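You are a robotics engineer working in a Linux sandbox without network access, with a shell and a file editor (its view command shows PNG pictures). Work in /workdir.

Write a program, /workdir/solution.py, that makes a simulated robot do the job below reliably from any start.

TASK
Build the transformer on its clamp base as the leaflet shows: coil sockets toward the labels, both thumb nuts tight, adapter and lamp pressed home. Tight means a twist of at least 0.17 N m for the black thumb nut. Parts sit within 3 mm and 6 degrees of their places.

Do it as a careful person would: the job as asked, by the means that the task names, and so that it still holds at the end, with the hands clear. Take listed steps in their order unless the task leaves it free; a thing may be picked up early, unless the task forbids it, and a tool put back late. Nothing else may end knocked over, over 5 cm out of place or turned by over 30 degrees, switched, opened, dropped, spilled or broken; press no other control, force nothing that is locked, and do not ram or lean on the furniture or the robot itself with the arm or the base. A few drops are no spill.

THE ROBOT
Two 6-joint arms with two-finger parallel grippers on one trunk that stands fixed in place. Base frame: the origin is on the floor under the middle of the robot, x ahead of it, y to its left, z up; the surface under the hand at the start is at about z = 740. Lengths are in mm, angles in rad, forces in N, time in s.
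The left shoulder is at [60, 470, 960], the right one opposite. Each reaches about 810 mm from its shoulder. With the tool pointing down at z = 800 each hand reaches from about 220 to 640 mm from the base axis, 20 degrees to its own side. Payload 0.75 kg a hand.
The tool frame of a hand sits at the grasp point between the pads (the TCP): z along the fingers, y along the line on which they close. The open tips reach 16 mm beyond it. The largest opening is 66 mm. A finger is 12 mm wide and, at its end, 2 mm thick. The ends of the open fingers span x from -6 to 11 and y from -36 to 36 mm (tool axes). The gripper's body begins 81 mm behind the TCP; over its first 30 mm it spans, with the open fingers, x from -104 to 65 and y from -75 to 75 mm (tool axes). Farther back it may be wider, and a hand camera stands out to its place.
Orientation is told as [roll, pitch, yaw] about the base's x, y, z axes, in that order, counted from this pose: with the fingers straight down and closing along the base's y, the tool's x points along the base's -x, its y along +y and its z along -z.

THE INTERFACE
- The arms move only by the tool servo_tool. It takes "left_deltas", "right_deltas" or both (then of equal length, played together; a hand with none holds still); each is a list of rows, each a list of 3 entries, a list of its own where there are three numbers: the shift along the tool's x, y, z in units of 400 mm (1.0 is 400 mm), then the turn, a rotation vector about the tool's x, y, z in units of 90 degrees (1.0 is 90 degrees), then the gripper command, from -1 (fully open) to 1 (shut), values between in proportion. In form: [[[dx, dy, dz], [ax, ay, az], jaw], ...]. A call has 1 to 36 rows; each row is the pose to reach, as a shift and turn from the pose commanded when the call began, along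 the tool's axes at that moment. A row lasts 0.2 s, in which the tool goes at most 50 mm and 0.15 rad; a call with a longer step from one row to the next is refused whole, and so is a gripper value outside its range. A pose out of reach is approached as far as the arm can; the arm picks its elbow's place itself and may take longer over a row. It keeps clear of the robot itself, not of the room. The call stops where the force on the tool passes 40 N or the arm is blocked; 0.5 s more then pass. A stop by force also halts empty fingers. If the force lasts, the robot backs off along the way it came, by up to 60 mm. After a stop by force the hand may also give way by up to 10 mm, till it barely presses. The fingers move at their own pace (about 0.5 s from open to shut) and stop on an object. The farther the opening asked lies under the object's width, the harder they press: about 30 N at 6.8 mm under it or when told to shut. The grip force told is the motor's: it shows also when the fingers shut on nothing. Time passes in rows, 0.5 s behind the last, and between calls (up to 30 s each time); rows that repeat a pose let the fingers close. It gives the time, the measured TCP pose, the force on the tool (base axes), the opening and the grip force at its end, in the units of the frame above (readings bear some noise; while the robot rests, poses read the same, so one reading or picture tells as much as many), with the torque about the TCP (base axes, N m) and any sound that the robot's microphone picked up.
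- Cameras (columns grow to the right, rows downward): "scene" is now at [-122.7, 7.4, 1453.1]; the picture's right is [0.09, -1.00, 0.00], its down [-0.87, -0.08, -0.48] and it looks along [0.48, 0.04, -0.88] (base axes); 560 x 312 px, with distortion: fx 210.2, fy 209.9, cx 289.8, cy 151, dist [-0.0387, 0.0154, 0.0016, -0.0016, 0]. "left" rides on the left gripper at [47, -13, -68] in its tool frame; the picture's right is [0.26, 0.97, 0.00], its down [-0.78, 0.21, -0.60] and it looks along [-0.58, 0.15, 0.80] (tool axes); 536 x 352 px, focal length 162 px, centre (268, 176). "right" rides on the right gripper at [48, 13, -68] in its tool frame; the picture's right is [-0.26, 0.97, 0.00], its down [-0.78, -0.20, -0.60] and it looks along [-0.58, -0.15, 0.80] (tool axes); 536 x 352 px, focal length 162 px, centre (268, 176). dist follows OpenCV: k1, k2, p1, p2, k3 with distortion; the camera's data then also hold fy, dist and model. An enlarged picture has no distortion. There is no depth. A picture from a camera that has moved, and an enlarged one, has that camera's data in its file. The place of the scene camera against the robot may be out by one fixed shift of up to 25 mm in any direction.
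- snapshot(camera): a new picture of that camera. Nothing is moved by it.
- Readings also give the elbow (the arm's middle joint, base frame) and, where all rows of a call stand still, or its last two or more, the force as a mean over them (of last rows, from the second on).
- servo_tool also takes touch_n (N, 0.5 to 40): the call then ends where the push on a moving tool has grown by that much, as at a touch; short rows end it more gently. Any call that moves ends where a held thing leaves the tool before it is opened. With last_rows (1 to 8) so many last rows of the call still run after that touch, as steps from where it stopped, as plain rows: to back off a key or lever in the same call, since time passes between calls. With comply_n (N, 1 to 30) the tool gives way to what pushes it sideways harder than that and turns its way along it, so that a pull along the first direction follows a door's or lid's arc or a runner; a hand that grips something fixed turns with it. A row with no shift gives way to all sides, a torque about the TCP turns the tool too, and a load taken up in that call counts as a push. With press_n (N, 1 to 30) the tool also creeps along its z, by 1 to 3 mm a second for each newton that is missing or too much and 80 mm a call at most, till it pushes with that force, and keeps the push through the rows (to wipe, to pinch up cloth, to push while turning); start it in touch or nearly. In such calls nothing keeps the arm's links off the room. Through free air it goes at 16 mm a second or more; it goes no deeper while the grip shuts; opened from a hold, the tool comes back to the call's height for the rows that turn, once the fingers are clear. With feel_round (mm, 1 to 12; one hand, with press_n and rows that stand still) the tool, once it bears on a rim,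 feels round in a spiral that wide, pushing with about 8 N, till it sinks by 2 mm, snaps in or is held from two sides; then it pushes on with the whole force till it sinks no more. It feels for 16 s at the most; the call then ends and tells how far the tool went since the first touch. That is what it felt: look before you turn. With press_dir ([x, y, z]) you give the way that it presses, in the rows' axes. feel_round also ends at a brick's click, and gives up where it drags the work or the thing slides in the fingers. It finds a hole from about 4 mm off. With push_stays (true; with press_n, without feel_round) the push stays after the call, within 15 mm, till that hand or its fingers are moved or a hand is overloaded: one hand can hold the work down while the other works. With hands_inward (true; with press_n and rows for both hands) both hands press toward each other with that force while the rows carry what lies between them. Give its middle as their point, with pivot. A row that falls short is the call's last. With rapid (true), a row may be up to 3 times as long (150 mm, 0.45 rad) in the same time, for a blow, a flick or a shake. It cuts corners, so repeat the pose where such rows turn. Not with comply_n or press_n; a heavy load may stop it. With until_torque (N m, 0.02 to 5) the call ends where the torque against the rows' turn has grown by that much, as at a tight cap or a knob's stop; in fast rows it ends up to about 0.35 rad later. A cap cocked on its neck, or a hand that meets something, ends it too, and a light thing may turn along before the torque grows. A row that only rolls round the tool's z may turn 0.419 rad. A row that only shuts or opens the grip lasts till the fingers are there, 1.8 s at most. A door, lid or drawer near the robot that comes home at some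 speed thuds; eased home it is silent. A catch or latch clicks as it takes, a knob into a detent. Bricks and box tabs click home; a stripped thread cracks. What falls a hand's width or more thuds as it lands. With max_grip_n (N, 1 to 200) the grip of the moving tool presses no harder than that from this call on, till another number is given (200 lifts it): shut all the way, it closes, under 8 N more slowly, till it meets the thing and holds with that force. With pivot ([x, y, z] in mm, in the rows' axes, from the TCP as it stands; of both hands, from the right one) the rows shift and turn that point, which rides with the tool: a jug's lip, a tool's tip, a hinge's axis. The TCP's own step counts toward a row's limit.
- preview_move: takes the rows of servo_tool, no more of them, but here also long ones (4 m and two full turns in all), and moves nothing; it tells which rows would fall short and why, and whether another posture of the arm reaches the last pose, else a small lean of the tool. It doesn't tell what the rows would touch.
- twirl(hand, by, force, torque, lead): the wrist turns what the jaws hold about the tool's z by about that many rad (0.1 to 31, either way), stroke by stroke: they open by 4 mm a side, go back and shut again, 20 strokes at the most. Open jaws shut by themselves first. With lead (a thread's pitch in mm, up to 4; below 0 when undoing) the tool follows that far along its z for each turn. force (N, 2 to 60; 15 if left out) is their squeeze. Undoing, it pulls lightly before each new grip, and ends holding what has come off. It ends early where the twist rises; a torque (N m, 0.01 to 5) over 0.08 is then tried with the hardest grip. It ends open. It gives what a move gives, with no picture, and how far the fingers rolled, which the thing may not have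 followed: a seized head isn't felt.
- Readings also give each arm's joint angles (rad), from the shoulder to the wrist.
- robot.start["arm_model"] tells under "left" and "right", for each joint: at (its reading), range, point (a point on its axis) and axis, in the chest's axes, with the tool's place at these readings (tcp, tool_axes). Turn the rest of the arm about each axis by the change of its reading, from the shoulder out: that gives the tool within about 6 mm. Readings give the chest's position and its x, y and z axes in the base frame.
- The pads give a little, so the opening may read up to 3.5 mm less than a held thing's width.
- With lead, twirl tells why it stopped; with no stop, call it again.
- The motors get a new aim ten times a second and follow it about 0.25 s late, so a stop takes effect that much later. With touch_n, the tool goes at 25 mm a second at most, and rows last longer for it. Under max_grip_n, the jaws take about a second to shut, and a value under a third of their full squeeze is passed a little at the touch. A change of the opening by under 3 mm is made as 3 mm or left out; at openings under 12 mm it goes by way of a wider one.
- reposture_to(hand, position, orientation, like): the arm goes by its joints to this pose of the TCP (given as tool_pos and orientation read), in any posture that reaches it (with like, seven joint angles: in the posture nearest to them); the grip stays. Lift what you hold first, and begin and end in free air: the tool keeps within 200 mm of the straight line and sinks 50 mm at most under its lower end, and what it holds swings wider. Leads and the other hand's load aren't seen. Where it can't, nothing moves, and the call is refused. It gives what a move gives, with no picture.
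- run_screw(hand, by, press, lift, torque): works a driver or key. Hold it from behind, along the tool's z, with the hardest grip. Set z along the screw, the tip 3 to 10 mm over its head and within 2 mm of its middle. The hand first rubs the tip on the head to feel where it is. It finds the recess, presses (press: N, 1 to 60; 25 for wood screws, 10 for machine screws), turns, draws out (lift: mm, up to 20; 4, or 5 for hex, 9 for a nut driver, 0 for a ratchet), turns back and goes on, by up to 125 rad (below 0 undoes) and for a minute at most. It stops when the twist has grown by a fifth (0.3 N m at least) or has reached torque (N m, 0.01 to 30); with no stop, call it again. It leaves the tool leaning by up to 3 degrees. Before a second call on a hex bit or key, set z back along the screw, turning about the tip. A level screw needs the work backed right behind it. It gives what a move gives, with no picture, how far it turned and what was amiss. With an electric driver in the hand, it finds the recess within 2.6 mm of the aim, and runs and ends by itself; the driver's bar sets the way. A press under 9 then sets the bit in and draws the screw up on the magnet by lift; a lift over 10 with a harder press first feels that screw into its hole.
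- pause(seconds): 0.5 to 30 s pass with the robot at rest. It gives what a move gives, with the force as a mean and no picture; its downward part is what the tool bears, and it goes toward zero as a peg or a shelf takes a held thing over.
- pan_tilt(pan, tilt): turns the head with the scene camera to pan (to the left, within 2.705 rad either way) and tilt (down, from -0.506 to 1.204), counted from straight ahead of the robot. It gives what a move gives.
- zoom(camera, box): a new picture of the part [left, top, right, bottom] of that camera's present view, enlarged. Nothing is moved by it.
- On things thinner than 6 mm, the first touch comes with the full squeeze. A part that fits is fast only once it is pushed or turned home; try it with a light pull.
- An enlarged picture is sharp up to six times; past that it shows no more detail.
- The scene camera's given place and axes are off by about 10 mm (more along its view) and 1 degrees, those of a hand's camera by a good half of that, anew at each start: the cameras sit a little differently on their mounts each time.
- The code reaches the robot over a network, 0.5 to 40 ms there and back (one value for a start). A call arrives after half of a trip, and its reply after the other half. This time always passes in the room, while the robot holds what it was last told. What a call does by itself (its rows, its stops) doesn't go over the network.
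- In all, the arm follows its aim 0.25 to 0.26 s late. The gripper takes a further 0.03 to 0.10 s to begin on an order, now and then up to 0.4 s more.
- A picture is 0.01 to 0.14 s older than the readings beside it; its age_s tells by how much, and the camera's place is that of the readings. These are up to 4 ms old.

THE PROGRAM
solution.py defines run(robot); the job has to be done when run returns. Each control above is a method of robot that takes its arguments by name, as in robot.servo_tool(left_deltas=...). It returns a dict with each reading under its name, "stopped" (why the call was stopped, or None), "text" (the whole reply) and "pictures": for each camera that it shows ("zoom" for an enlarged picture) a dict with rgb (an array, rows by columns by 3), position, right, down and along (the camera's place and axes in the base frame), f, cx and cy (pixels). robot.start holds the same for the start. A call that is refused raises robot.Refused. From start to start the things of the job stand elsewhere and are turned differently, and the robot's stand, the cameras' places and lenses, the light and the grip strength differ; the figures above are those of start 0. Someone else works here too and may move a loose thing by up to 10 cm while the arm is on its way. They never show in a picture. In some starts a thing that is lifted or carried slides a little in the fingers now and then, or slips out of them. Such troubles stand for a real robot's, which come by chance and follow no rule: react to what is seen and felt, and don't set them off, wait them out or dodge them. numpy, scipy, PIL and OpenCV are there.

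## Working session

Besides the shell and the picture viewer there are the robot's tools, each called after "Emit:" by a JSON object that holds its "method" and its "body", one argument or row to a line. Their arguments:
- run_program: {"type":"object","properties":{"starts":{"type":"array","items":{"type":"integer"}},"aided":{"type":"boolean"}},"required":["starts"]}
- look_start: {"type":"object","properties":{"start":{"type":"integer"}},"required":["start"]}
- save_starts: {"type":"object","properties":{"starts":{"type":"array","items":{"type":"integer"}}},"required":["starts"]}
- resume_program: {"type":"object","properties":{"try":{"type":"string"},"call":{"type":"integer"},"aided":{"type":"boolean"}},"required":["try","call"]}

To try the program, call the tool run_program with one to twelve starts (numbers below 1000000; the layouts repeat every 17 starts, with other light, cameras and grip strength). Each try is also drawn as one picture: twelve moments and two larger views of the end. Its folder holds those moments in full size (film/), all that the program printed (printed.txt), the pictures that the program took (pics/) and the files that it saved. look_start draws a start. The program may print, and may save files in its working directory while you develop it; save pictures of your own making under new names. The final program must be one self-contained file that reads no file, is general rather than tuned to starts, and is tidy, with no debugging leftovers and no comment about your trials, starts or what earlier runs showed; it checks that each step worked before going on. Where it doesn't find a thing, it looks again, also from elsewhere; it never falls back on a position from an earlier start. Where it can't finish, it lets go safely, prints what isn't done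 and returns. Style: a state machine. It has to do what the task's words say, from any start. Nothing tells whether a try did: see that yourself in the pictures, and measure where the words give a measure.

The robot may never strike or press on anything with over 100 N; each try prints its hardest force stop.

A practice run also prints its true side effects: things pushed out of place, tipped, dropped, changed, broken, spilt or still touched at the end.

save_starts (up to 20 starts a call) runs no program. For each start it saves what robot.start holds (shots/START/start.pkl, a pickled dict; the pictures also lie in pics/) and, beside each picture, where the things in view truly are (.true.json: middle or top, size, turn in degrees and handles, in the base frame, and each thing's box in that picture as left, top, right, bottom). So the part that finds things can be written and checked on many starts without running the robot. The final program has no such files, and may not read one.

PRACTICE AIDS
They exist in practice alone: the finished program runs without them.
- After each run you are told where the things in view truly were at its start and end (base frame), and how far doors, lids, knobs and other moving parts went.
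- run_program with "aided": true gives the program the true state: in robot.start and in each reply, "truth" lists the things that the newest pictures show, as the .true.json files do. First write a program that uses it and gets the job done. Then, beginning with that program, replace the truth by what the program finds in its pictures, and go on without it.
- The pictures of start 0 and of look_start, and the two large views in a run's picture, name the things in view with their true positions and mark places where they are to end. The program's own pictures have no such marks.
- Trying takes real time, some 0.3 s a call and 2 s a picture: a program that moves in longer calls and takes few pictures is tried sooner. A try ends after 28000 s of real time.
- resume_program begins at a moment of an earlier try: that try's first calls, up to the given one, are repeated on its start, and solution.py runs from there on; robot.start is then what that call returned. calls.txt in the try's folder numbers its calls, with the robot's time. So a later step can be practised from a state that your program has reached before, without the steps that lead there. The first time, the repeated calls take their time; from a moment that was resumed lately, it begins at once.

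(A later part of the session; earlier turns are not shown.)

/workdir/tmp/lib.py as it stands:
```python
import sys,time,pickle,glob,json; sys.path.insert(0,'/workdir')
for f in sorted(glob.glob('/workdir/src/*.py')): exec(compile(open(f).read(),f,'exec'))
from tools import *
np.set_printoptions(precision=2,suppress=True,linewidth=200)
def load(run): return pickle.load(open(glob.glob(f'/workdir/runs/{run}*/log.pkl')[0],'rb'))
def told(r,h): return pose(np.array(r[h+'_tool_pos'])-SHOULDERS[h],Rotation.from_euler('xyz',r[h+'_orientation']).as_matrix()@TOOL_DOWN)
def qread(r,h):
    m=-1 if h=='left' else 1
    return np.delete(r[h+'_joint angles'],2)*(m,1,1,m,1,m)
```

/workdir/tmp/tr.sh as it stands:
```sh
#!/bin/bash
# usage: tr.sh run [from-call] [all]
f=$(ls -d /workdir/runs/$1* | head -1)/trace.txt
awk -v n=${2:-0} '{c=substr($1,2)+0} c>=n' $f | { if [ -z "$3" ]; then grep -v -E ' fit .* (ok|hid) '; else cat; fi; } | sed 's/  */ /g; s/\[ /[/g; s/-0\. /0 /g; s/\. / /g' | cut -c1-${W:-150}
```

```bash
cd /workdir && cat src/f_plan.py
```

```text
# ---------------------------------------------------------------------------
# Free space, as a map of heights
# ---------------------------------------------------------------------------

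class Ground:
    """The height of the table and the things on it, for each square mm."""

    CORNER, SIZE = np.array([100, -620]), np.array([800, 1280])
    ROBOT_PLATFORM = 165, 835.0

    def __init__(self, things):
        self.heights = np.full(self.SIZE, TABLE_TOP, np.float32)
        self.heights[:self.ROBOT_PLATFORM[0] - self.CORNER[0]] = self.ROBOT_PLATFORM[1]
        for thing in things:
            for solid in thing.shape.solids:
                self._raise(solid, thing.place)

    def _raise(self, solid, T):
        corners = self.cell(apply(T, solid.corners))
        (x0, y0), (x1, y1) = corners.min(0), corners.max(0) + 1
        x, y = np.arange(x0, x1)[:, None] + self.CORNER[0], np.arange(y0, y1) + self.CORNER[1]
        top, bottom = np.inf, -np.inf
        for a, b, c, d in solid.planes @ inv(T):
            level = -(a * x + b * y + d) / (max(c, 1e-6) if c >= 0 else min(c, -1e-6))
            top, bottom = (np.minimum(top, level), bottom) if c >= 0 else (top, np.maximum(bottom, level))
        patch = self.heights[x0:x1, y0:y1]
        np.maximum(patch, np.where(top > bottom, top, 0), out=patch)

    def cell(self, points):
        return np.clip((points[..., :2] - self.CORNER + 0.5).astype(np.int32), 0, self.SIZE - 1)

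    def under(self, points):
        cell = self.cell(points)
        return self.heights[cell[..., 0], cell[..., 1]]

    def settle(self, kind, T):
        """The pose in which a thing dropped at T comes to rest, and whether it lies flat there."""
        for _ in range(3):
            points, centre = apply(T, kind.skin), apply(T, kind.balance)
            floor = self.under(points)
            if np.ptp(floor) < 0.5 and _ == 0:
                return shifted(T, UP * (floor - points[:, 2]).max()), True
            levers = np.c_[np.ones(len(points)), (points - centre)[:, :2]]
            lift, a, b = linprog([1, 0, 0], -levers, points[:, 2] - floor, bounds=[(None, None)] + [(-0.15, 0.15)] * 2).x
            T = pose(centre + lift * UP, turn((b, -a, 0))) @ pose(-centre) @ T
        return T, False


class Space(Ground):
    """The ground grown by several margins, to test points for the room they have."""

    ROOMS = np.array([1, 3, 6, 9, 12, 18, 36, 48, 60, 72])

    def __init__(self, things):
        super().__init__(things)
        grown, layers = self.heights, []
        cross, square = (cv2.getStructuringElement(shape, (3, 3)) for shape in (cv2.MORPH_CROSS, cv2.MORPH_RECT))
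        for room in range(1, self.ROOMS[-1] + 1):
            grown = cv2.dilate(grown, square) + 1 if room % 3 == 1 else np.maximum(cv2.dilate(grown, cross), grown + 1)
            if room in self.ROOMS:
                layers.append((grown * 16).astype(np.int16))
        self.layers = np.stack(layers).ravel()

    def grown(self, points, room, wider=0):
        """The height under points of the ground grown by room; wider goes that many layers further."""
        layer = np.clip(np.searchsorted(self.ROOMS, room) + wider, 0, len(self.ROOMS) - 1)
        cell = self.cell(points)
        return self.layers[(layer * self.SIZE[0] + cell[..., 0]) * self.SIZE[1] + cell[..., 1]] / np.float32(16)

    def cramped(self, points, room, wider=0):
        return self.grown(points, room, wider) > points[..., 2]


def carried(T, points):
    """The points of a body at each of the poses T."""
    return points.astype(np.float32) @ np.swapaxes(T[:, :3, :3], 1, 2).astype(np.float32) + T[:, None, :3, 3].astype(np.float32)


def body(arm, q, opening):
    """Points on the hand and along the forearm for each of the postures, and the room they need."""
    T, elbow, wrist, _ = chain(q)
    skin, room = hand_skin(arm.side, 2 * round(opening / 2 + 0.3))
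    hand = carried(arm.root.place @ T, np.vstack([skin, [(0, 0, -150), (0, 0, -175)]]))
    forearm = apply(arm.root.place, wrist[:, None] + np.linspace(0, 1, 8)[:, None] * (elbow - wrist)[:, None])
    return np.concatenate([hand, forearm.astype(np.float32)], 1), np.r_[room, 36, 36, np.full(8, 48)]


def posture_costs(space, arm, T, opening, lift, lenient=False):
    """What it costs to stand at each tool pose and to rise from it by lift; infinite if that cannot be."""
    q, above, leeway = arm.posture_for(T), arm.posture_for(pose(lift * UP) @ T), 0.08 * lenient
    cost = np.maximum(strain(q, leeway), strain(above, leeway)) + np.where(np.abs(q - above).max(1) < 0.7 + leeway, 0, np.inf)
    for grudge in arm.grudges:
        cost += np.exp(-(((T - grudge) * (2, 2, 2, 0.02)) ** 2).sum((1, 2)))
    possible = np.flatnonzero(np.isfinite(cost))
    for batch in np.array_split(possible, len(possible) // 1000 + 1):
        points, room = body(arm, q[batch], opening)
        hit = space.cramped(points[:, room > lenient], room[room > lenient], -lenient).any(1)
        cost[batch[hit]] = np.inf
        points = points[~hit]
        cost[batch[~hit]] += 0.1 * np.sqrt(space.cramped(points, room, 1).sum(1)) + 0.04 * np.sqrt(space.cramped(points, room, 2).sum(1))
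    return cost


# ---------------------------------------------------------------------------
# Paths through free space
# ---------------------------------------------------------------------------

def raised(arm, q, height):
    """The posture with the hand higher up, drawn in toward the shoulder where it must be."""
    T = shifted(forward(q), height * UP)
    wrist = T[:3, 3] - HAND_LENGTH * T[:3, 2]
    limit = np.sqrt(max(max(585, norm(chain(q)[2])) ** 2 - wrist[2] ** 2, 1))
    T[:2, 3] -= unit(wrist[:2]) * max(norm(wrist[:2]) - limit, 0)
    return np.clip(inverse(T), np.minimum(LOWEST, q), np.maximum(HIGHEST, q))


def plan_path(space, arm, goal):
    """Waypoints from the arm's posture to goal that keep the hand and its load clear."""
    start = arm.posture
    load = apply(arm.load.local, arm.load.kind.skin) if arm.load else np.zeros((0, 3))

    def crowding(a, b):
        """For postures from a to b: whether the arm is cramped, and whether it is near anything."""
        q = np.linspace(a, b, int(norm((b - a) * (600, 600, 450, 230, 230, 120)) / 6) + 2)
        points, room = body(arm, q, arm.opening)
        points = np.concatenate([points, carried(arm.root.place @ forward(q), load)], 1)
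        room = np.r_[room, np.ones(len(load))]
        return space.cramped(points, room, -1).any(1), space.cramped(points, np.maximum(room + 6, 12)).any(1)

    def exits(q):
        """Lists of waypoints that lead from q into the open."""
        found = [] if crowding(q, q)[1][0] else [[q]]
        way = [q]
        for height in (25, 55, 95, 145, 205):
            way = way + [raised(arm, q, height)]
            hit, near = crowding(way[-2], way[-1])
            if hit[2:].any():
                break
            if not near[-1]:
                straight = not crowding(q, way[-1])[0][2:].any() and height < 60
                found.append([q, way[-1]] if straight else [q, way[1], way[-1]] if len(way) < 5 else [q, way[2], way[-1]])
        return found

    def length(way):
        return sum(norm((b - a) * (500, 500, 300, 200, 200, 120)) + 40 for a, b in zip(way, way[1:]))

    if length([start, goal]) < 130 and not crowding(start, goal)[0].any():
        return [goal]
    pairs = sorted(itertools.product(exits(start), exits(goal)), key=lambda p: length(p[0] + p[1][::-1]))
    random = np.random.default_rng(0)
    for out, into in pairs:
        if not crowding(out[-1], into[-1])[1].any():
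            return out[1:] + into[::-1]
    for attempt in range(300 if pairs else 0):
        out, into = pairs[random.integers(len(pairs))]
        detour = random.normal((0, -0.3, 0.15, 0, 0, 0), (0.2, 0.25, 0.25, 0.4, 0.4, 0.5)) * (0.5 + attempt / 100)
        via = np.clip((out[-1] + into[-1]) / 2 + detour, LOWEST + 0.1, HIGHEST - 0.1)
        if not crowding(out[-1], via)[1].any() and not crowding(via, into[-1])[1].any():
            return out[1:] + [via] + into[::-1]
    raise Setback(f"no free path for the {arm.side} arm")


# ---------------------------------------------------------------------------
# Choosing a grasp, and where to set a part down if one grasp cannot do it all
# ---------------------------------------------------------------------------

GRASP_PLAY, RELEASE_PLAY = 10.0, 6.0


class Grasps:
    """All the ways to hold a kind of part: tool poses in the part's frame."""

    def __init__(self, kind):
        rows = []
        for point, axis, width, cost in kind.grips:
            first = unit(np.cross(axis, UP if abs(axis[2]) < 0.5 else X_AXIS))
            for angle, side, depth in itertools.product(np.arange(48) * 7.5 * DEG, SIDES, (6.5, 3.0)):
                z, y = turn(angle * axis) @ first, side * axis
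                R = np.c_[np.cross(y, z), y, z]
                rows.append((pose(point + R @ (depth * UP - FINGERTIP), R), point, width, cost + (6.5 - depth) / 7))
        self.kind, self._usable = kind, {}
        self.tool, self.point, self.width, self.cost = map(np.array, zip(*rows))

    def usable(self, up):
        """The grasps that can be taken from above while the part's direction up is up, and their costs."""
        key = tuple(np.round(up, 2) + 0.0)
        if key not in self._usable:
            axis, upright = self.tool[:, :3, 1], -self.tool[:, :3, 2] @ up
            index = np.flatnonzero((np.abs(axis @ up) < 0.5) & (upright > 0.2))
            index = index[[self._fits(i, up) for i in index]] if len(index) else index
            twist = (np.cross(self.kind.balance - self.point[index], up) * axis[index]).sum(1) * self.kind.weight
            cost = self.cost[index] + 0.7 * (1 - upright[index]) + (twist / 70) ** 2 + 4 * (axis[index] @ up) ** 2
            self._usable[key] = index, cost
        return self._usable[key]

    def _fits(self, i, up):
        skin, room = hand_skin("left", self.width[i])
        points = apply(self.tool[i], skin)
        rise = unit(up - (up @ self.tool[i, :3, 1]) * self.tool[i, :3, 1])
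        points = np.vstack([points + height * rise for height in (0, 15, 35)])
        near = np.linalg.norm(points - self.kind.shape.middle, axis=1) < self.kind.shape.radius + 6
        return (self.kind.shape.gap(points[near]) > np.tile(np.where(room > 3, 5, -0.1), 3)[near]).all()


grasps_of = functools.lru_cache(Grasps)


def hold_costs(space, arms, kind, places, play, lift, wanted=None):
    """Costs, for each place, of each pair of an arm and a grasp."""
    grasps = grasps_of(kind)
    usable = [grasps.usable(T[2, :3]) for T in places]
    at = np.concatenate([np.full(len(index), k) for k, (index, _) in enumerate(usable)])
    index, own = (np.concatenate(column) for column in zip(*usable))
    costs = np.full((len(places), len(arms), len(grasps.tool)), np.inf, np.float32)
    for (a, arm), width in itertools.product(enumerate(arms), set(grasps.width)):
        some = (grasps.width[index] == width) & (True if wanted is None else wanted[a, index])
        T = np.asarray(places)[at[some]] @ grasps.tool[index[some]]
        costs[at[some], a, index[some]] = own[some] + posture_costs(space, arm, T, width + play, lift)
    return costs


def nearest_twin(kind, R, to):
    """The turn R or one that looks the same, whichever tips the part least from the turn to."""
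    return max((R @ twin for twin in kind.twins), key=lambda other: other[2] @ to[2] + 0.01 * np.trace(other.T @ to))


def resting_places(space, kind, turns):
    """Poses in which the part can be set down on free patches of the board."""
    free = (np.abs(space.heights - BOARD_TOP) < 0.3).astype(np.uint8)
    room = cv2.distanceTransform(free, cv2.DIST_L2, 3)[::5, ::5]
    cells = np.stack(np.indices(room.shape), -1) * 5 + space.CORNER
    farthest = np.max([np.linalg.norm(cells - shoulder[:2], axis=2) for shoulder in SHOULDERS.values()], 0)
    merit = np.where(room > 12, np.minimum(room, 45) - farthest / 6, -np.inf)
    places = []
    for _ in range(14):
        if not np.isfinite(merit.max()):
            break
        spot = cells[np.unravel_index(merit.argmax(), merit.shape)]
        merit[np.linalg.norm(cells - spot, axis=2) < 22 + len(places) / len(turns) / 3] = -np.inf
        for R, yaw in itertools.product(turns, np.arange(18) * 20 * DEG):
            R = rot_z(yaw) @ R
            T = pose(np.r_[spot - (R @ kind.shape.middle)[:2], BOARD_TOP - (kind.skin @ R[2]).min()], R)
            skin = apply(T, kind.skin)
            if space.under(skin).min() > BOARD_TOP - 1 and not space.cramped(skin * (1, 1, 0) + (BOARD_TOP + 7) * UP, 6).any():
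                places.append(T)
    return places


class Transfer:
    """One pick and place: who takes the part how, and whether to its seat or to a resting place."""

    def __init__(self, arm, grasps, index, to_seat=False, rest=None):
        self.arm, self.to_seat, self.rest = arm, to_seat, rest
        self.grasp, self.point, self.width = grasps.tool[index], grasps.point[index], grasps.width[index]


def cheapest(costs):
    return np.unravel_index(costs.argmin(), costs.shape)


def plan_removal(space, arms, part):
    """A transfer that only takes the part out of the way."""
    taking = hold_costs(space, arms, part.kind, [part.place], GRASP_PLAY, 40)[0]
    a, g = cheapest(taking)
    return Transfer(arms[a], grasps_of(part.kind), g) if np.isfinite(taking[a, g]) else None


def plan_transfer(space, arms, step):
    """The first transfer of the cheapest chain that brings the step's part to its seat."""
    kind, now, regrasp = step.part.kind, step.part.place, 2.5
    grasps = grasps_of(kind)
    taking = hold_costs(space, arms, kind, [now], GRASP_PLAY, 40)[0]
    goals = [step.goal @ pose(rotation=twin) for twin in kind.twins]
    ending = hold_costs(space, arms, kind, goals, RELEASE_PLAY, step.depth + 14)
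    to_go = (ending + np.array([step.awkwardness(goal @ grasps.tool) for goal in goals])[:, None]).min(0)
    a, g = cheapest(taking + to_go)
    best = taking[a, g] + to_go[a, g]
    direct = Transfer(arms[a], grasps, g, to_seat=True) if np.isfinite(best) else None
    if best <= taking.min() + to_go.min() + regrasp:
        return direct

    turns = [nearest_twin(kind, R, now[:3, :3]) for R in kind.rests]
    nearest = max(range(len(turns)), key=lambda k: turns[k][2] @ now[2, :3])
    for chosen, wanted in (([turns[k] for k in {0, nearest}], np.isfinite(taking) | np.isfinite(to_go)), (turns, None)):
        places = resting_places(space, kind, chosen)
        if not places:
            continue
        holding = hold_costs(space, arms, kind, places, GRASP_PLAY, 40, wanted)
        onward = to_go
        for _ in range(1 if wanted is not None else 3):
            from_place = (holding + onward).min((1, 2)) + regrasp
            setting_down = holding + from_place[:, None, None]
            onward = np.minimum(to_go, setting_down.min(0))
        total = taking + setting_down
        p, a, g = cheapest(total)
        if total[p, a, g] < best:
            return Transfer(arms[a], grasps, g, rest=places[p])
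        if direct:
            break
    return direct


def turning_pose(arm, nut):
    """The most upright pose of the hand around a nut, with the last joint in the middle of its range."""
    centre = nut.place[:3, 3]
    out = unit((centre - arm.root.place[:3, 3]) * (1, 1, 0))
    for lean in np.arange(0, 25, 0.5) * DEG:
        y, z = np.cross(UP, out), np.sin(lean) * out - np.cos(lean) * UP
        T = pose(centre - 13.4 * z, np.c_[np.cross(y, z), y, z])
        if arm.posture_for(T)[2] > 0.6:
            break
    return T
```

```bash
cd /workdir && W=170 tmp/tr.sh 030_start2 | grep -v -E ' off \[|width' | sed -n 1,60p
```

```text
[0 0s] == start (0)
[2 2s] == search (2)
[15 10s] locate scene board 1.17 [530.2 27.9 749 0 0 -90 ] 0.73
[15 10s] locate scene leaflet 0.78 [855.5 137.9 740 0 0 -110 ] 0.51
[15 10s] locate scene base 1.39 [529.2 25.6 749 0 0 -90 ] 0.72
[15 10s] locate scene red coil 1.48 [658.2 -201.8 769.3 11 4 139.7] 0.66
[15 10s] locate scene blue coil 1.36 [487 -233.9 771 0 0 140 ] 0.68
[15 10s] locate scene bar 1.09 [597.6 219.4 764 0 0 -89.9] 0.72
[15 10s] locate scene core 1.38 [527.4 221.2 784 0 0 90 ] 0.76
[15 10s] locate scene yoke 1.5 [348.8 227.4 750 0 0 110 ] 0.68
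[15 10s] locate scene lamp 1.22 [675.6 -277.8 748.5 58.6 -83.7 -83.7] 0.64
[15 10s] locate scene adapter 1.27 [601.7 -236.7 780 0 0 -89.8] 0.59
[15 10s] locate scene thumb nut 1.53 [411.6 -259 756.5 0 0 10 ] 0.78
[15 10s] locate scene thumb nut 1.32 [377.1 -149.5 756.6 0.6 -26.4 18.5] 0.62
[36 57s] == check (120)
[36 57s] == choose (120)
[36 57s] core left at [519.2 217.9 784 0.1 0.1 90.3] grasp [35 6.7 29.9 114.9 -114.9 22.9] rest False
[36 57s] == approach (121)
[40 66s] == grasp (133)
[51 75s] in hand [-0.2 0.1 -1.3 0 -0.1 0.1]
[51 75s] == carry (145)
[51 75s] == align (145)
[54 80s] off seat [1 1.5 33.4 0.3 0 -0.4] F [1.2, -0.8, -0.7] T[1 1 34.] y0 t0
[57 82s] off seat [0.3 0 27.9 0.2 -0.1 0 ] F [3.3, -2.4, -0.5] T[0 0 29.] y0 t0
[60 83s] off seat [0.4 0.2 24.1 -0.1 -0.1 0 ] F [-13.6, 14.9, -5.0] T[0 0 25.] y0 t0
[63 84s] off seat [-0.1 0.6 20.6 0 0 0 ] F [3.3, -2.1, -0.5] T[0 1 21.] y0 t0
[63 84s] == insert (158)
[66 86s] off seat [-0.1 0 13.6 -0.1 0 0 ] F [2.8, -3.0, -0.7] T[0 0 15.] y0 t0
[69 88s] off seat [-0.1 0.5 -1.1 0.1 -0.1 -0.2] F [0.7, -0.8, 1.2] T[0 0 0.] y0 t0
[69 88s] == release (164)
[72 91s] released [-0.4 0.5 -0.8 -0.4 0.2 0.1] T[0 0 0.] y0 t0
[72 91s] == check (167)
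[72 91s] == choose (170)
[72 91s] == search (170)
[83 102s] locate scene core 0.94 [517 22.9 798 0 0 -89.3] 0.64
[83 102s] == check (183)
[83 102s] == choose (183)
[83 102s] core left at [514.5 23.3 799.6 0.5 0.6 -88.7] grasp [-35 -7.7 29 -110.4 -110.4 -29.6] rest False
[83 102s] == approach (183)
[87 114s] == grasp (192)
[98 124s] in hand [1.4 0.3 0 -0.3 -3.4 0.1]
[98 124s] == carry (203)
[98 124s] == align (203)
[98 124s] SETBACK core no free path for the left arm
[98 124s] == recover (203)
[99 126s] SETBACK core the left arm was stopped: stopped in row 4 (left hand): the force on the tool passed its limit at 40 N (the readings are from after the stop); the 
[99 126s] == recover (206)
[100 128s] SETBACK core the left arm was stopped: stopped in row 5 (left hand): the force on the tool passed its limit at 40 N (the readings are from after the stop); the
[100 128s] == recover (209)
[104 131s] == carry (213)
[104 131s] == set_down (213)
[105 133s] SETBACK core the left arm was stopped: stopped in row 7 (left hand): the arm was blocked; the commanded pose is now the measured one
[105 133s] == recover (216)
[109 136s] == carry (219)
[109 136s] == set_down (220)
[110 138s] SETBACK core the left arm was stopped: stopped in row 7 (left hand): the force on the tool passed its limit at 40 N (the readings are from after the stop); the
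[110 138s] == recover (222)
[114 140s] == carry (225)
[114 140s] == set_down (225)
[115 142s] SETBACK core the left arm was stopped: stopped in row 5 (left hand): the force on the tool passed its limit at 40 N (the readings are from after the stop); the
```

View /workdir/runs/030_start2/film.png

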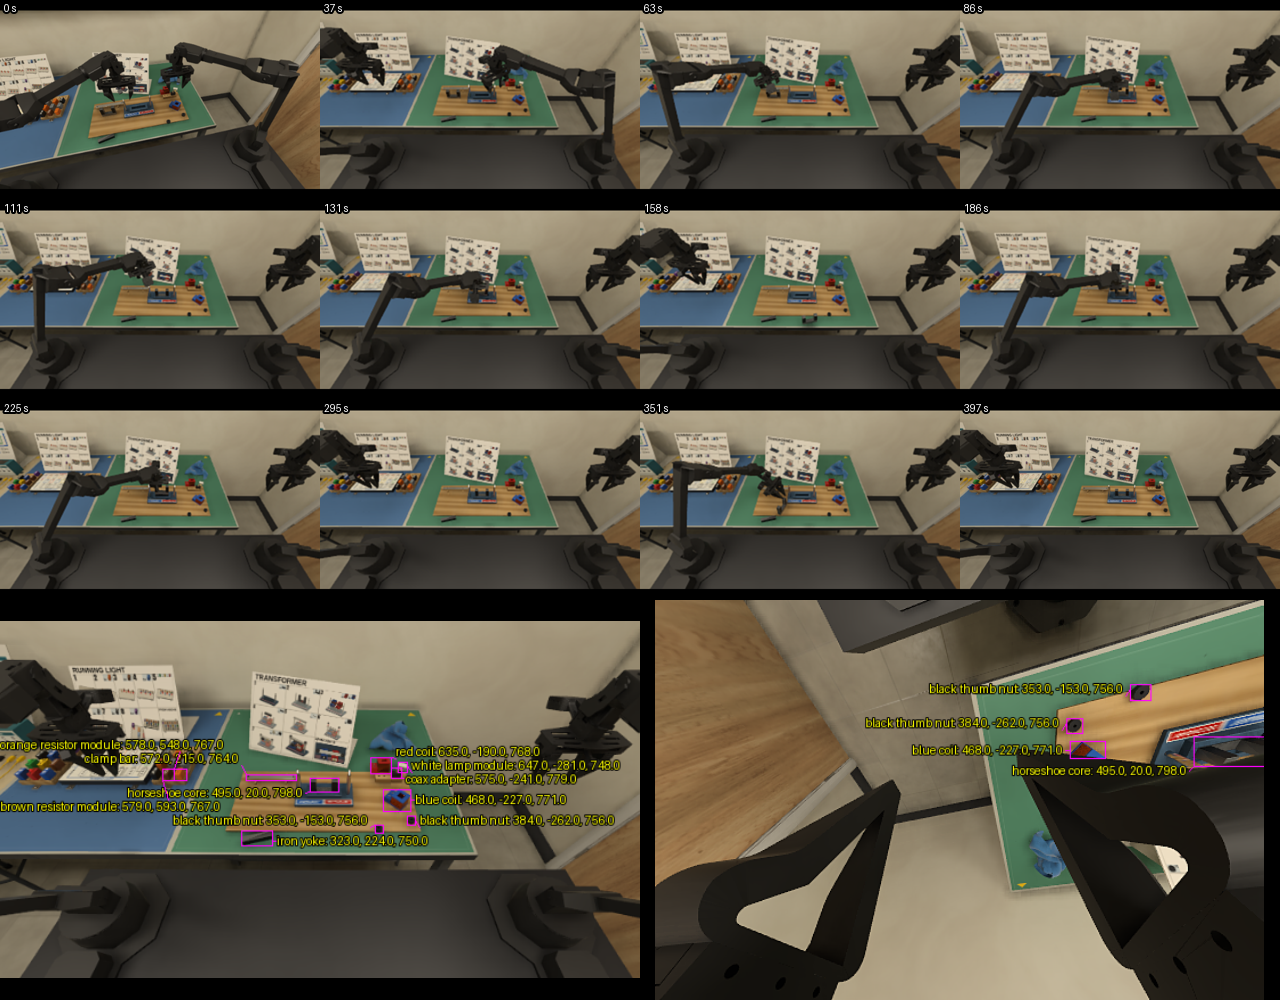

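```bash
cd /workdir && W=170 tmp/tr.sh 030_start2 15 all | grep -v locate | sed -n 14,42p; cat tmp/lib2.py; cat dev/log.py
```

```text
[18 37s] fit r base ok n293 s0.62 v1.00 m13 [-25.9 -31.3 -7.4 -1.8 2.5 -4.6]
[18 37s] fit r board ok n188 s0.76 v0.66 m10 [2.7 -0.7 -0.3 -0.4 -0.3 -0.4]
[19 37s] fit r base ok n1005 s0.72 v1.00 m19 [0.3 -2.3 0.6 0.5 -0.3 -0.1]
[22 40s] fit r fingers ok n153 s0.57 v1.00 m1 [0.1 0.1 0 0 0.3 0.2]
[22 40s] fit r base ok n291 s0.62 v1.00 m2 [-1.1 0.1 -2.2 0 -0.1 -0.1]
[22 40s] fit r board ok n108 s0.79 v0.66 m1 [0.1 0.2 -0.3 0.1 0 -0.3]
[23 40s] fit r base ok n756 s0.70 v1.00 m2 [-0.4 -0.1 0.9 0.2 0.1 -0.2]
[27 49s] fit l fingers ok n153 s0.71 v1.00 m4 [10.7 -1.3 -6.7 0.1 0.4 -0.2]
[27 49s] fit l base ok n251 s0.54 v0.93 m10 [-26.1 -1.3 0.5 -0.8 1.4 3 ]
[27 49s] fit l board ok n227 s0.75 v0.81 m1 [0.4 0.1 0.1 0 -0.4 0.3]
[28 49s] fit l base ok n919 s0.71 v0.93 m14 [0.2 1.7 -1.4 -0.4 -0.6 -0.2]
[31 52s] fit l fingers ok n168 s0.68 v1.00 m1 [0.1 -0.1 -0.1 0.2 0.2 -0.2]
[31 52s] fit l base ok n266 s0.57 v1.00 m6 [-3.9 2 -2.2 -0.1 0.2 0 ]
[31 52s] fit l board ok n111 s0.77 v0.69 m3 [-0.5 0.7 1.5 -0.4 0.2 0.3]
[32 52s] fit l base ok n728 s0.70 v1.00 m5 [-0.8 0 1.1 -0.4 0.1 0.1]
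[35 57s] fit l fingers ok n168 s0.69 v1.00 m1 [0.1 0.1 -0.1 0 0.2 -0.1]
[35 57s] fit l base ok n247 s0.54 v0.81 m2 [0.7 2 -0.2 0 -0.3 0.1]
[35 57s] fit l board ok n237 s0.75 v0.73 m1 [0.6 0.2 -0.6 0.2 -0.3 0.1]
[36 57s] fit l base ok n848 s0.69 v0.83 m1 [0.1 0.4 0 -0.1 0.1 0 ]
[36 57s] == check (120)
[36 57s] == choose (120)
[36 57s] core left at [519.2 217.9 784 0.1 0.1 90.3] grasp [35 6.7 29.9 114.9 -114.9 22.9] rest False
[36 57s] == approach (121)
[40 66s] fit l core ok n174 s0.60 v0.79 m2 [-1.6 3.1 -0.4 0.5 0.3 0.5]
[40 66s] == grasp (133)
[43 69s] fit l fingers ok n176 s0.76 v1.00 m8 [0.2 -0.1 -1 0.1 0.3 0.1]
[44 69s] fit l core ok n181 s0.60 v0.81 m0 [0.2 -0.1 0.4 -0.1 0.1 -0.1]
[44 69s] off [6.8 -0.5 -17.3 0.2 0 0 ]
[46 70s] fit l core ok n180 s0.58 v0.80 m1 [0 0.5 -0.5 0.1 0 -0.1]
import os
exec(open('/workdir/tmp/lib.py').read())
say=lambda *a:None
def rundir(run): return glob.glob(f'/workdir/runs/{run}*')[0]
def picture(run,call):
    d=rundir(run); log=load(run); z=[i for i,l in enumerate(log) if l[0]=='zoom']
    files=sorted(glob.glob(d+'/pics/*_zoom.png'),key=lambda f:int(os.path.basename(f).split('_')[0]))
    files=files[len(files)-len(z):]
    p=dict(log[call][2]['pictures']['zoom']); p['rgb']=cv2.imread(files[z.index(call)])[...,::-1]; return p
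def fitcase(run,name):
    c=pickle.load(open(f'{rundir(run)}/fits/{name}.pkl','rb')); v=View(picture(run,c['call']),c['gain'])
    bl=[(globals()[n].shape if isinstance(n,str) and isinstance(globals()[n],Kind) else globals()[n] if isinstance(n,str) else fingers(round(n)),T,m) for n,T,m in c['blockers']]
    return c,v,bl
def dq(c): return np.r_[c[:3], c[3:] / DEG].round(1)
def pq(T): return np.r_[T[:3, 3], turn_of(T) / DEG].round(1)
def draw(view,fits,k=1.5):
    im = np.clip(view.rgb, 0, 255).astype(np.uint8)[..., ::-1]
    im = cv2.resize(cv2.LUT(im, (255 * (np.arange(256) / 255) ** .7).astype(np.uint8)), None, fx=k, fy=k, interpolation=cv2.INTER_CUBIC)
    for f in fits:
        if not hasattr(f, 'edge'): continue
        for p, w in zip(view.project(apply(f.T, f.edge.local)), f.weight):
            x, y = ((p + .5) * k - .5).round().astype(int)
            cv2.rectangle(im, (x, y), (x + 1, y + 1), (0, 255, 0) if w > .5 else (255, 0, 255), -1)
    return im
def ck(run,call=None):
    fs=sorted(glob.glob(rundir(run)+'/ck_*')); f=fs[-1] if call is None else [f for f in fs if int(os.path.basename(f).split('_')[1])<=call][-1]
    class U(pickle.Unpickler):
        def persistent_load(self, i): return None if i in('robot','none') else globals()[i[2:]]
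    return U(open(f,'rb')).load()


# ---- dev only ----
import pickle, time, os, traceback, sys, glob
np.set_printoptions(precision=2, suppress=True, linewidth=200)
KIND_NAMES = {id(v): k for k, v in list(globals().items()) if isinstance(v, Kind)}
class Log:
    def __init__(s, robot):
        s.r = robot; s.start = robot.start; s.Refused = robot.Refused; s.log = [('start', {}, s.slim(robot.start), 0)]; s.tag = None
        s.truth = {}; s.clock = 0; s.take(robot.start); s.offset = 0; s.out = open('trace.txt', 'w'); s.t0 = time.time()
    def take(s, r):
        s.clock = r.get('clock', s.clock)
        if r.get('truth'):
            s.last_truth = r['truth']
            for n in {t['name'] for t in r['truth']}: s.truth[n] = [t for t in r['truth'] if t['name'] == n]
    def slim(s, r):
        r = dict(r); r['pictures'] = {c: {k: v for k, v in p.items() if k != 'rgb'} for c, p in r.get('pictures', {}).items()}; return r
    def __getattr__(s, n):
        if n in ('last_truth',): raise AttributeError(n)
        def f(**k):
            t = time.time(); r = getattr(s.r, n)(**k); s.log.append((n, dict(k, tag=s.tag), s.slim(r), time.time() - t)); s.take(r); return r
        return f
    @property
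    def calls(s): return len(s.log) - 1 + s.offset
    def save(s): pickle.dump(s.log, open('log.pkl', 'wb')); s.out.flush()
RB = None
def say(*a):
    print(f'[{RB.calls} {RB.clock:.0f}s]', *a, file=RB.out, flush=True)
def checkpoint(obj, name):
    class P(pickle.Pickler):
        def persistent_id(self, o):
            if o is RB: return 'robot'
            if isinstance(o, Kind): return 'g:' + KIND_NAMES[id(o)]
            if isinstance(o, type) and globals().get(o.__name__) is o: return 'g:' + o.__name__
            if isinstance(o, (View, Space)): return 'none'
    P(open(f'ck_{RB.calls:04d}_{name}.pkl', 'wb'), 2).dump(obj)
def restore(path):
    class U(pickle.Unpickler):
        def persistent_load(self, i): return RB if i == 'robot' else None if i == 'none' else globals()[i[2:]]
    RB.offset = int(os.path.basename(path).split('_')[1]); return U(open(path, 'rb')).load()
def pq(T): return np.r_[T[:3, 3], turn_of(T) / DEG].round(1)
def dq(c): return np.r_[c[:3], c[3:] / DEG].round(1)
def overlay(view, fits, name):
    im = np.clip(view.rgb, 0, 255).astype(np.uint8)[..., ::-1]
    k = 1.5 if im.shape[1] < 700 else 1
    im = cv2.resize(cv2.LUT(im, (255 * (np.arange(256) / 255) ** .8).astype(np.uint8)), None, fx=k, fy=k, interpolation=cv2.INTER_CUBIC)
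    for f in fits:
        if not hasattr(f, 'edge'): continue
        for p, w in zip(view.project(apply(f.T, f.edge.local)), f.weight):
            x, y = ((p + .5) * k - .5).round().astype(int)
            cv2.rectangle(im, (x, y), (x + 1, y + 1), (0, 255, 0) if w > .5 else (255, 0, 255), -1)
    cv2.putText(im, name, (4, 14), 0, 0.5, (0, 255, 255), 1)
    os.makedirs('fits', exist_ok=True); cv2.imwrite(f'fits/{name}.jpg', im, [cv2.IMWRITE_JPEG_QUALITY, 88])
def say_fit(s, camera, view, node, f, m):
    if not hasattr(view, 'fits'): view.fits = []; view.name = f'{RB.calls:04d}_{camera.name}'
    bl = [(next((KIND_NAMES[id(k)] for k in globals().values() if isinstance(k, Kind) and k.shape is sh), None) or ('HAND_BODY' if sh is HAND_BODY else 'LIMB' if sh is LIMB else 2 * float(sh.corners[0, 1] * -1 - .33)), T, m) for sh, T, m in f.blockers]
    if hasattr(node, 'kind') and view.size[0] < 700:
        os.makedirs('fits', exist_ok=True); pickle.dump(dict(call=RB.calls - RB.offset, cam=camera.name, gain=camera.gain, kind=KIND_NAMES[id(node.kind)], T=f.expected, cov=f.covariance, blockers=bl, found=f.T, support=f.support, held=isinstance(node.parent, Node) and not isinstance(node.parent, Thing)), open(f'fits/{view.name}_{len(view.fits)}.pkl', 'wb'))
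    view.fits.append(f); overlay(view, view.fits, view.name)
    c = f.change; R = node.place[:3, :3]
    ok = f.count >= 15 and f.support >= (0.3 if m < 30 else 0.5)
    say(f'   fit {camera.name[0]} {getattr(node, "name", "fingers")}', ('ok' if m < 30 else 'JUMP') if ok else 'NO' if f.in_plain_view else 'hid', f'n{f.count:.0f} s{f.support:.2f} v{f.visible:.2f} m{m:.0f}', dq(np.r_[R @ c[:3], R @ c[3:]]))
def begin(robot):
    global RB
    RB = Log(robot); return RB
```

```bash
cd /workdir && cat src/d_belief.py src/g_eyes.py src/c_vision.py
```

```text
# ---------------------------------------------------------------------------
# What the robot believes: a tree of poses under one Kalman filter
# ---------------------------------------------------------------------------

class Belief:
    def __init__(self):
        self.nodes, self.covariance = [], np.zeros((0, 0))

    def add(self, node, covariance):
        self.nodes.append(node)
        self.covariance = np.pad(self.covariance, (0, 6))
        self.covariance[-6:, -6:] = covariance
        return slice(len(self.covariance) - 6, len(self.covariance))

    def slope(self, node):
        """How a node's pose, in world axes, follows the filter's state."""
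        J = np.zeros((6, len(self.covariance)))
        while node:
            J[:, node.slot] = node.slope()
            node = node.parent
        return J

    def link(self, origin, node):
        """The pose of node as seen from origin, its slope and its covariance."""
        H = adjoint(inv(node.place)) @ (self.slope(node) - self.slope(origin))
        covariance = H @ self.covariance @ H.T + spread(0.01, 0.005)
        return (inv(origin.place) if origin else np.eye(4)) @ node.place, H, covariance

    def correct(self, H, information, pull, floor):
        """Takes in a fit; floor is the error that no number of edge points removes."""
        soften = np.linalg.inv(np.eye(6) + information @ floor)
        information, pull = soften @ information, soften @ pull
        cross = self.covariance @ H.T
        gain = cross @ np.linalg.inv(np.eye(6) + information @ H @ cross)
        self.covariance -= gain @ information @ cross.T
        self.covariance = (self.covariance + self.covariance.T) / 2
        change = gain @ pull
        for node in self.nodes:
            node.shift(change[node.slot])


class Node:
    """A pose, given in the frame of its parent."""

    def __init__(self, belief, parent, local, covariance):
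        self.belief, self.parent, self.local = belief, parent, local
        self.slot = belief.add(self, covariance)

    @property
    def place(self):
        return self.parent.place @ self.local if self.parent else self.local

    def slope(self):
        return adjoint(self.place)

    def shift(self, change):
        self.local = nudge(self.local, change)

    def doubt(self, covariance):
        self.belief.covariance[self.slot, self.slot] += covariance

    def fade(self, kept, covariance):
        """Lets the node's pose relax toward its parent's, and renews its scatter."""
        self.local = nudge(np.eye(4), kept * change_between(np.eye(4), self.local))
        self.belief.covariance[self.slot] *= kept
        self.belief.covariance[:, self.slot] *= kept
        self.doubt((1 - kept ** 2) * covariance)

    def hang_on(self, parent):
        """Changes the parent and keeps the place."""
        self.local, H, _ = self.belief.link(parent, self)
        self.parent = parent
        P = self.belief.covariance
        P[self.slot] = H @ P
        P[:, self.slot] = P @ H.T

    def flip(self, R):
        """Turns the node's own axes by R."""
        A, P = adjoint(pose(rotation=R.T)), self.belief.covariance
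        self.local = self.local @ pose(rotation=R)
        P[self.slot] = A @ P[self.slot]
        P[:, self.slot] = P[:, self.slot] @ A.T

    def tie(self, local, covariance):
        """Takes in that the node can only be near a certain pose in its parent's frame."""
        firmness = np.linalg.inv(covariance)
        H = self.belief.link(self.parent, self)[1]
        self.belief.correct(H, firmness, firmness @ change_between(self.local, local), np.zeros((6, 6)))

    def put(self, parent, local, covariance):
        """Starts afresh from a new pose."""
        self.fade(0, covariance)
        self.parent, self.local = parent, local


class Thing(Node):
    def __init__(self, belief, name, kind):
        super().__init__(belief, None, np.eye(4), spread(1, 1))
        self.name, self.kind, self.known = name, kind, False
        self.haunts = []  # (node, pose on it, covariance): places where it may stand but could not have fallen to rest

    @property
    def shape(self):
        return self.kind.shape

    @property
    def root(self):
        """The lowest of the things that it is built on."""
        return self.parent.root if isinstance(self.parent, Thing) else self

    @property
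    def middle(self):
        return apply(self.place, self.shape.middle)


# ---------------------------------------------------------------------------
# Cameras
# ---------------------------------------------------------------------------

class Camera:
    MAX_ZOOM, MAX_PIXELS_PER_MM = 6.0, 4.5

    def __init__(self, robot, name, node):
        picture = robot.start["pictures"][name]
        self.robot, self.name, self.node, self.f = robot, name, node, picture["f"]
        self.size = np.array(picture["rgb"].shape[1::-1], float)
        self.matrix = np.array([(self.f, 0, picture["cx"]), (0, self.f, picture["cy"]), (0, 0, 1)], float)
        self.distortion = np.array(picture.get("dist", np.zeros(5)), float)
        self.gain = np.ones(3)
        self.balance(picture["rgb"])

    def balance(self, rgb):
        """Sets the colour gains from the green mat in a picture."""
        colours = cv2.blur(rgb, (3, 3)).reshape(-1, 3)
        r, g, b = colours.T.astype(float)
        mat = (g > 1.15 * r) & (g > 1.15 * b) & (g > 45)
        if mat.sum() > 1000:
            self.gain = MAT_RGB / np.median(colours[mat], 0)

    def pixels(self, points):
        seen = apply(inv(self.node.place), points)
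        seen[:, 2] = np.maximum(seen[:, 2], 0.3 * np.abs(seen[:, :2]).max(1))
        return cv2.projectPoints(seen, np.zeros(3), np.zeros(3), self.matrix, self.distortion)[0][:, 0]

    def enlarge(self, middle, zoom):
        half = self.size / zoom / 2
        middle = np.clip(middle, half, self.size - half)
        area = np.r_[middle - half, middle + half].clip(0, np.tile(self.size, 2))
        return self.robot.zoom(camera=self.name, box=area.tolist())["pictures"]["zoom"]

    def look_at(self, points, margin=6):
        """The most enlarged view that holds the points."""
        pixels = self.pixels(points).clip(0, self.size)
        closest = self.MAX_PIXELS_PER_MM * norm(points.mean(0) - self.node.place[:3, 3]) / self.f
        zoom = np.clip(min(*self.size / (np.ptp(pixels, axis=0) + 2 * margin), closest), 1, self.MAX_ZOOM)
        return View(self.enlarge((pixels.min(0) + pixels.max(0)) / 2, zoom), self.gain)

    def panorama(self, points, f):
        """One view of the points with focal length f, put together from several pictures."""
        pixels, zoom = self.pixels(points).clip(0, self.size), min(f / self.f, self.MAX_ZOOM)
        tile = self.size / zoom
        low, high = pixels.min(0) + tile / 2, pixels.max(0) - tile / 2
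        counts = np.ceil(np.maximum(high - low, 0) / (0.92 * tile)).astype(int) + 1
        tiles = [self.enlarge(middle, zoom) for middle in itertools.product(*map(np.linspace, low, high, counts))]
        corners = np.array([((0, 0), self.size) - np.array([t["cx"], t["cy"]]) for t in tiles])
        corners *= f / np.array([t["f"] for t in tiles])[:, None, None]
        centre = -corners.min((0, 1))
        size = np.ceil(corners.max((0, 1)) + centre).astype(int)
        rgb = np.zeros((size[1], size[0], 3), np.uint8)
        for t in tiles:
            scale = f / t["f"]
            shift = centre - 0.5 - scale * (np.array([t["cx"], t["cy"]]) - 0.5)
            cv2.warpAffine(t["rgb"], np.c_[scale * np.eye(2), shift], tuple(size), rgb,
                           cv2.INTER_LINEAR, cv2.BORDER_TRANSPARENT)
        return View(dict(tiles[0], rgb=rgb, f=f, cx=centre[0], cy=centre[1]), self.gain)


# ---------------------------------------------------------------------------
# Pictures, and fitting a shape's edges to one
# ---------------------------------------------------------------------------

MAT_RGB = np.array([71.0, 112.0, 86.0])
PAINTS = {
    "red": lambda r, g, b: ramp(r / g, 1.7, 2.3) * ramp(r, 25, 45),
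    "blue": lambda r, g, b: ramp(b / g, 1.3, 1.55) * ramp(b / r, 1.7, 2.2) * ramp(b, 25, 45),
    "navy": lambda r, g, b: ramp(b / r, 0.9, 1.2) * ramp(b / g, 0.9, 1.02) * ramp(g, 130, 100),
    "copper": lambda r, g, b: ramp(r / g, 1.3, 1.7) * ramp(g, 80, 55),
    "black": lambda r, g, b: ramp(g, 80, 55) * ramp(r / b, 1.9, 1.5) * ramp(g / r, 1.4, 1.2),
    "iron": lambda r, g, b: np.maximum(
        ramp(np.maximum(r, g), 68, 48) * ramp(r / g, 1.9, 1.5) * ramp(b / g, 1.4, 1.2),
        ramp(r / b, 1.9, 1.5) * ramp(g / r, 1.42, 1.15) * ramp(b / r, 1.25, 1.1) * ramp(g, 150, 120)),
    "white": lambda r, g, b: ramp(r / b, 1.75, 1.45) * ramp(g / r, 1.2, 1.08) * ramp(r, 70, 110),
    "bulb": lambda r, g, b: ramp(r / b, 1.3, 1.5) * ramp(r / g, 1.27, 1.17) * ramp(g / r, 1.1, 1.0),
    "wood": lambda r, g, b: (ramp(r / b, 1.55, 1.9) * ramp(r / g, 1.08, 1.2) * ramp(r / g, 1.9, 1.6)
                             * ramp(r, 45, 70)),
    "mat": lambda r, g, b: ramp(g / r, 1.2, 1.42) * ramp(g / b, 1.05, 1.2) * ramp(g, 35, 55),
    "finger": lambda r, g, b: ramp(np.maximum(np.maximum(r, g), b), 85, 60),
    "steel": lambda r, g, b: np.full_like(r, 0.6),
}


class View:
    """One picture, with colours scaled so that the mat looks like MAT_RGB."""

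    def __init__(self, picture, gain=1.0):
        self.f, self.centre = picture["f"], np.array([picture["cx"], picture["cy"]]) - 0.5
        self.rgb = cv2.GaussianBlur((picture["rgb"] * gain).astype(np.float32), (0, 0), 0.7)
        self.size = np.array(self.rgb.shape[1::-1])
        axes = np.array([picture["right"], picture["down"], picture["along"]]).T
        self.told = pose(picture["position"], Rotation.from_matrix(axes).as_matrix())
        self._paints = {}

    def paint(self, name):
        if name not in self._paints:
            self._paints[name] = PAINTS[name](*cv2.split(self.rgb + 4)).astype(np.float32)
        return self._paints[name]

    def project(self, points):
        return self.f * points[..., :2] / np.maximum(points[..., 2:], 1e-3) + self.centre

    def rays(self, pixels):
        xy = (np.asarray(pixels, float) - self.centre) / self.f
        return np.concatenate([xy, np.ones_like(xy[..., :1])], -1)

    def holds(self, pixels, border=0):
        return ((pixels >= border) & (pixels <= self.size - 1 - border)).all(-1)


def sample(image, pixels):
    pixels = np.ascontiguousarray(pixels, np.float32)
    return cv2.remap(image, pixels, None, cv2.INTER_LINEAR, borderMode=cv2.BORDER_REPLICATE)


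class Outline:
    """The visible edge points of a shape at the pose T in the camera's frame.

    blockers lists (shape, pose in the camera's frame, margin) of what may hide them."""

    def __init__(self, view, shape, T, blockers=(), spacing=3.0):
        eye = inv(T)[:3, 3]
        sight = unit(eye - shape.point)
        front1, front2 = (shape.face1 * sight).sum(1), (shape.face2 * sight).sum(1)
        rim = front1 * front2 < 0
        crease = (front1 > 0.08) & (front2 > 0.08) & ~shape.smooth
        out = unit(np.cross(shape.tangent, sight))
        out *= np.where((out * shape.out).sum(1) < 0, -1, 1)[:, None]
        bulge = np.where(rim[:, None], out, shape.out) - shape.face1 - shape.face2
        local = shape.point + shape.rounding[:, None] * bulge
        seen = apply(T, local)
        pixel = view.project(seen)
        index = np.flatnonzero((rim | crease) & (seen[:, 2] > 10) & view.holds(pixel, 3)
                               & (np.abs((shape.tangent * sight).sum(1)) < 0.97))
        run = unit(view.project(apply(T, local[index] + 0.1 * shape.tangent[index])) - pixel[index])
        cell = np.c_[pixel[index] / spacing, 4 * shape.out[index]].round()
        keep = np.sort(np.unique(cell, axis=0, return_index=True)[1])
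        keep = keep[~shape.hides(eye, shape.point[index[keep]] + 0.1 * shape.out[index[keep]], -0.05)]
        self.unblocked = len(keep)
        for other, place, margin in blockers:
            back = inv(place)
            keep = keep[~other.hides(back[:3, 3], apply(back, seen[index[keep]]), margin)]
        self.index = index = index[keep]
        self.local, self.seen, self.pixel, self.run = local[index], seen[index], pixel[index], run[keep]
        self.rim, self.inside, self.outside = rim[index], shape.inside[index], shape.outside[index]
        facing = np.where(rim, np.maximum(front1, front2), np.minimum(front1, front2))[index]
        self.inside = np.where((self.inside == "iron") & (facing < 0.4), "steel", self.inside)  # it then mirrors
        across = self.run[:, ::-1] * (1, -1)
        outward = view.project(apply(T, self.local + 0.1 * out[index])) - self.pixel
        self.across = across * np.where((across * outward).sum(1) < 0, -1, 1)[:, None]
        self.sharp = self.rim | (self.outside != "")
        self.slope = self.slope_along(view, T, self.across)

    def __len__(self):
        return len(self.index)

    def slope_along(self, view, T, way):
        """How far each point moves along way in the picture for a change of the pose."""
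        depth = self.seen[:, 2:]
        g = np.c_[way, -(way * self.seen[:, :2] / depth).sum(1)] * view.f / depth @ T[:3, :3]
        return np.c_[g, np.cross(self.local, g)]

    def evidence(self, view, reach):
        """For each point and each offset across its edge, how well the picture shows that edge."""
        offsets = np.arange(-reach - 3, reach + 4)
        line = self.pixel[:, None] + offsets[:, None] * self.across[:, None]
        tone = sum(sample(view.rgb, line + k * self.run[:, None]) for k in (-1.5, 0, 1.5)) / 3
        step = np.linalg.norm(tone[:, 4:-2] - tone[:, 2:-4], axis=2)
        contrast = step / np.sqrt(2 * (tone[:, 4:-2] + tone[:, 2:-4]).mean(2) + 32)
        colour = np.ones_like(step)
        for name in set(self.inside) - {"steel"}:
            mine = self.inside == name
            paint = sample(view.paint(name), line[mine])
            inner, outer = np.maximum(paint[:, :-6], paint[:, 1:-5]), paint[:, 6:]
            apart = np.where(self.sharp[mine, None], 1 - 0.5 * outer, 0.2 + 0.8 * outer)
            colour[mine] = (0.1 + 0.9 * inner) * apart
        for name in set(self.outside) - {""}:
            mine = self.outside == name
            paint = sample(view.paint(name), line[mine])
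            colour[mine] *= 0.3 + 0.7 * np.maximum(paint[:, 6:], paint[:, 5:-1])
        colour[self.inside == "steel"] *= 0.6
        return step, ramp(contrast, 0.25, 1.2) * colour * view.holds(line[:, 3:-3], 1)


class Fit:
    """Fits the pose T of a shape in the camera's frame, given its covariance beforehand."""

    PIXEL_ERROR = 1.6

    def __init__(self, view, shape, T, covariance, blockers=(), seed=0):
        self.view, self.shape, self.blockers = view, shape, blockers
        self.expected, self.T = T, T
        self.covariance, self.firmness = covariance, np.linalg.inv(covariance)
        self.count, self.support, self.visible, self.in_view = 0, 0.0, 0.0, 0
        self.information, self.pull = np.zeros((6, 6)), np.zeros(6)
        self._search(np.random.default_rng(seed))
        for reach, widths in ((9, (4, 3, 2)), (6, (2, 1.5, 1.1)), (4, (1.1, 0.9, 0.8))):
            if not self._refine(reach, widths):
                break

    @property
    def change(self):
        return change_between(self.expected, self.T)

    @property
    def in_plain_view(self):
        return self.in_view > 30 and self.visible > 0.2

    def _search(self, random):
        """Coarse to fine random search for the pose that puts the edges on likely pixels."""
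        scatter = self.covariance * 1.5
        for _ in range(4):
            edge = Outline(self.view, self.shape, self.T, self.blockers, spacing=7)
            if len(edge) < 8:
                return
            doubt = np.sqrt(np.percentile(np.einsum("ij,jk,ik->i", edge.slope, scatter, edge.slope), 75))
            if doubt < 1.5:
                return
            reach = int(min(3 * doubt + 4, 120))
            trust, way = np.where(edge.sharp, 1, 0.4), unit(edge.slope[:, :3])
            rarity = np.einsum("ij,jk,ik->i", way, np.linalg.inv(way.T * trust @ way / trust.sum() + 0.1 * LEVEL), way)
            score = (edge.evidence(self.view, reach)[1] * (trust * rarity / rarity.mean())[:, None]).astype(np.float32)
            blur = max(1.0, doubt / 4)
            score = cv2.dilate(score, np.ones((1, 2 * int(blur / 1.5) + 1), np.uint8))
            score = cv2.GaussianBlur(score, (0, 1), blur, borderType=cv2.BORDER_REPLICATE)
            offset, mean = self.change, np.zeros(6)
            rows = np.arange(len(edge))
            for count in (2500, 600, 600):
                tries = mean + random.standard_normal((count, 6)) @ np.linalg.cholesky(scatter).T
                tries[0] = mean
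                at = np.clip(tries @ edge.slope.T + reach + 0.5, 0, 2 * reach).astype(int)
                cost = np.einsum("ij,jk,ik->i", tries + offset, self.firmness, tries + offset)
                mean = tries[np.argmax(score[rows, at].mean(1) - 0.003 * cost)]
                scatter = scatter * 0.3
            scatter = scatter * 0.16 / 0.3 ** 3
            self.T = nudge(self.T, mean)

    def _refine(self, reach, widths):
        edge = Outline(self.view, self.shape, self.T, self.blockers)
        self.in_view, self.visible = len(edge), len(edge) / max(edge.unblocked, 1)
        if len(edge) < 8:
            self.count, self.support = 0, 0.0
            return False
        step, score = edge.evidence(self.view, reach + 1)
        before, at, after = step[:, :-2], step[:, 1:-1], step[:, 2:]
        strength = (at >= before) * (at > after) * score[:, 1:-1]
        bend = np.minimum(before - 2 * at + after, -1e-6)
        place = np.arange(-reach, reach + 1) + np.clip(0.5 * (before - after) / bend, -0.5, 0.5)
        trust = np.where(edge.sharp, 1, 0.35) / self.PIXEL_ERROR ** 2
        offset, move = self.change, np.zeros(6)
        for width in np.repeat(widths, 2):
            likely = strength * np.exp(-0.5 * ((place - (edge.slope @ move)[:, None]) / width) ** 2)
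            total = likely.sum(1)
            found = (likely * place).sum(1) / (total + 1e-9)
            weight = total / (total + 0.15)
            weighted = edge.slope.T * weight * trust / max(1, width)
            self.information = weighted @ edge.slope
            move = np.linalg.solve(self.information + self.firmness, weighted @ found - self.firmness @ offset)
        self.T = nudge(self.T, move)
        self.pull = (self.information + self.firmness) @ self.change
        self.edge, self.weight = edge, weight  #dev
        self.count = float(weight.sum())
        self.support = self._weakest_share(unit(edge.slope[:, :3]), trust / trust.max(), weight)
        return True

    @staticmethod
    def _weakest_share(way, trust, found):
        """The share of edges found, among those that tell about a shift in the worst direction."""
        slack = (5 + 0.02 * trust.sum()) * LEVEL
        achieved = way.T * trust * found @ way + np.average(found, weights=trust) * slack
        return float(np.linalg.eigvals(np.linalg.solve(way.T * trust @ way + slack, achieved)).real.min())
```

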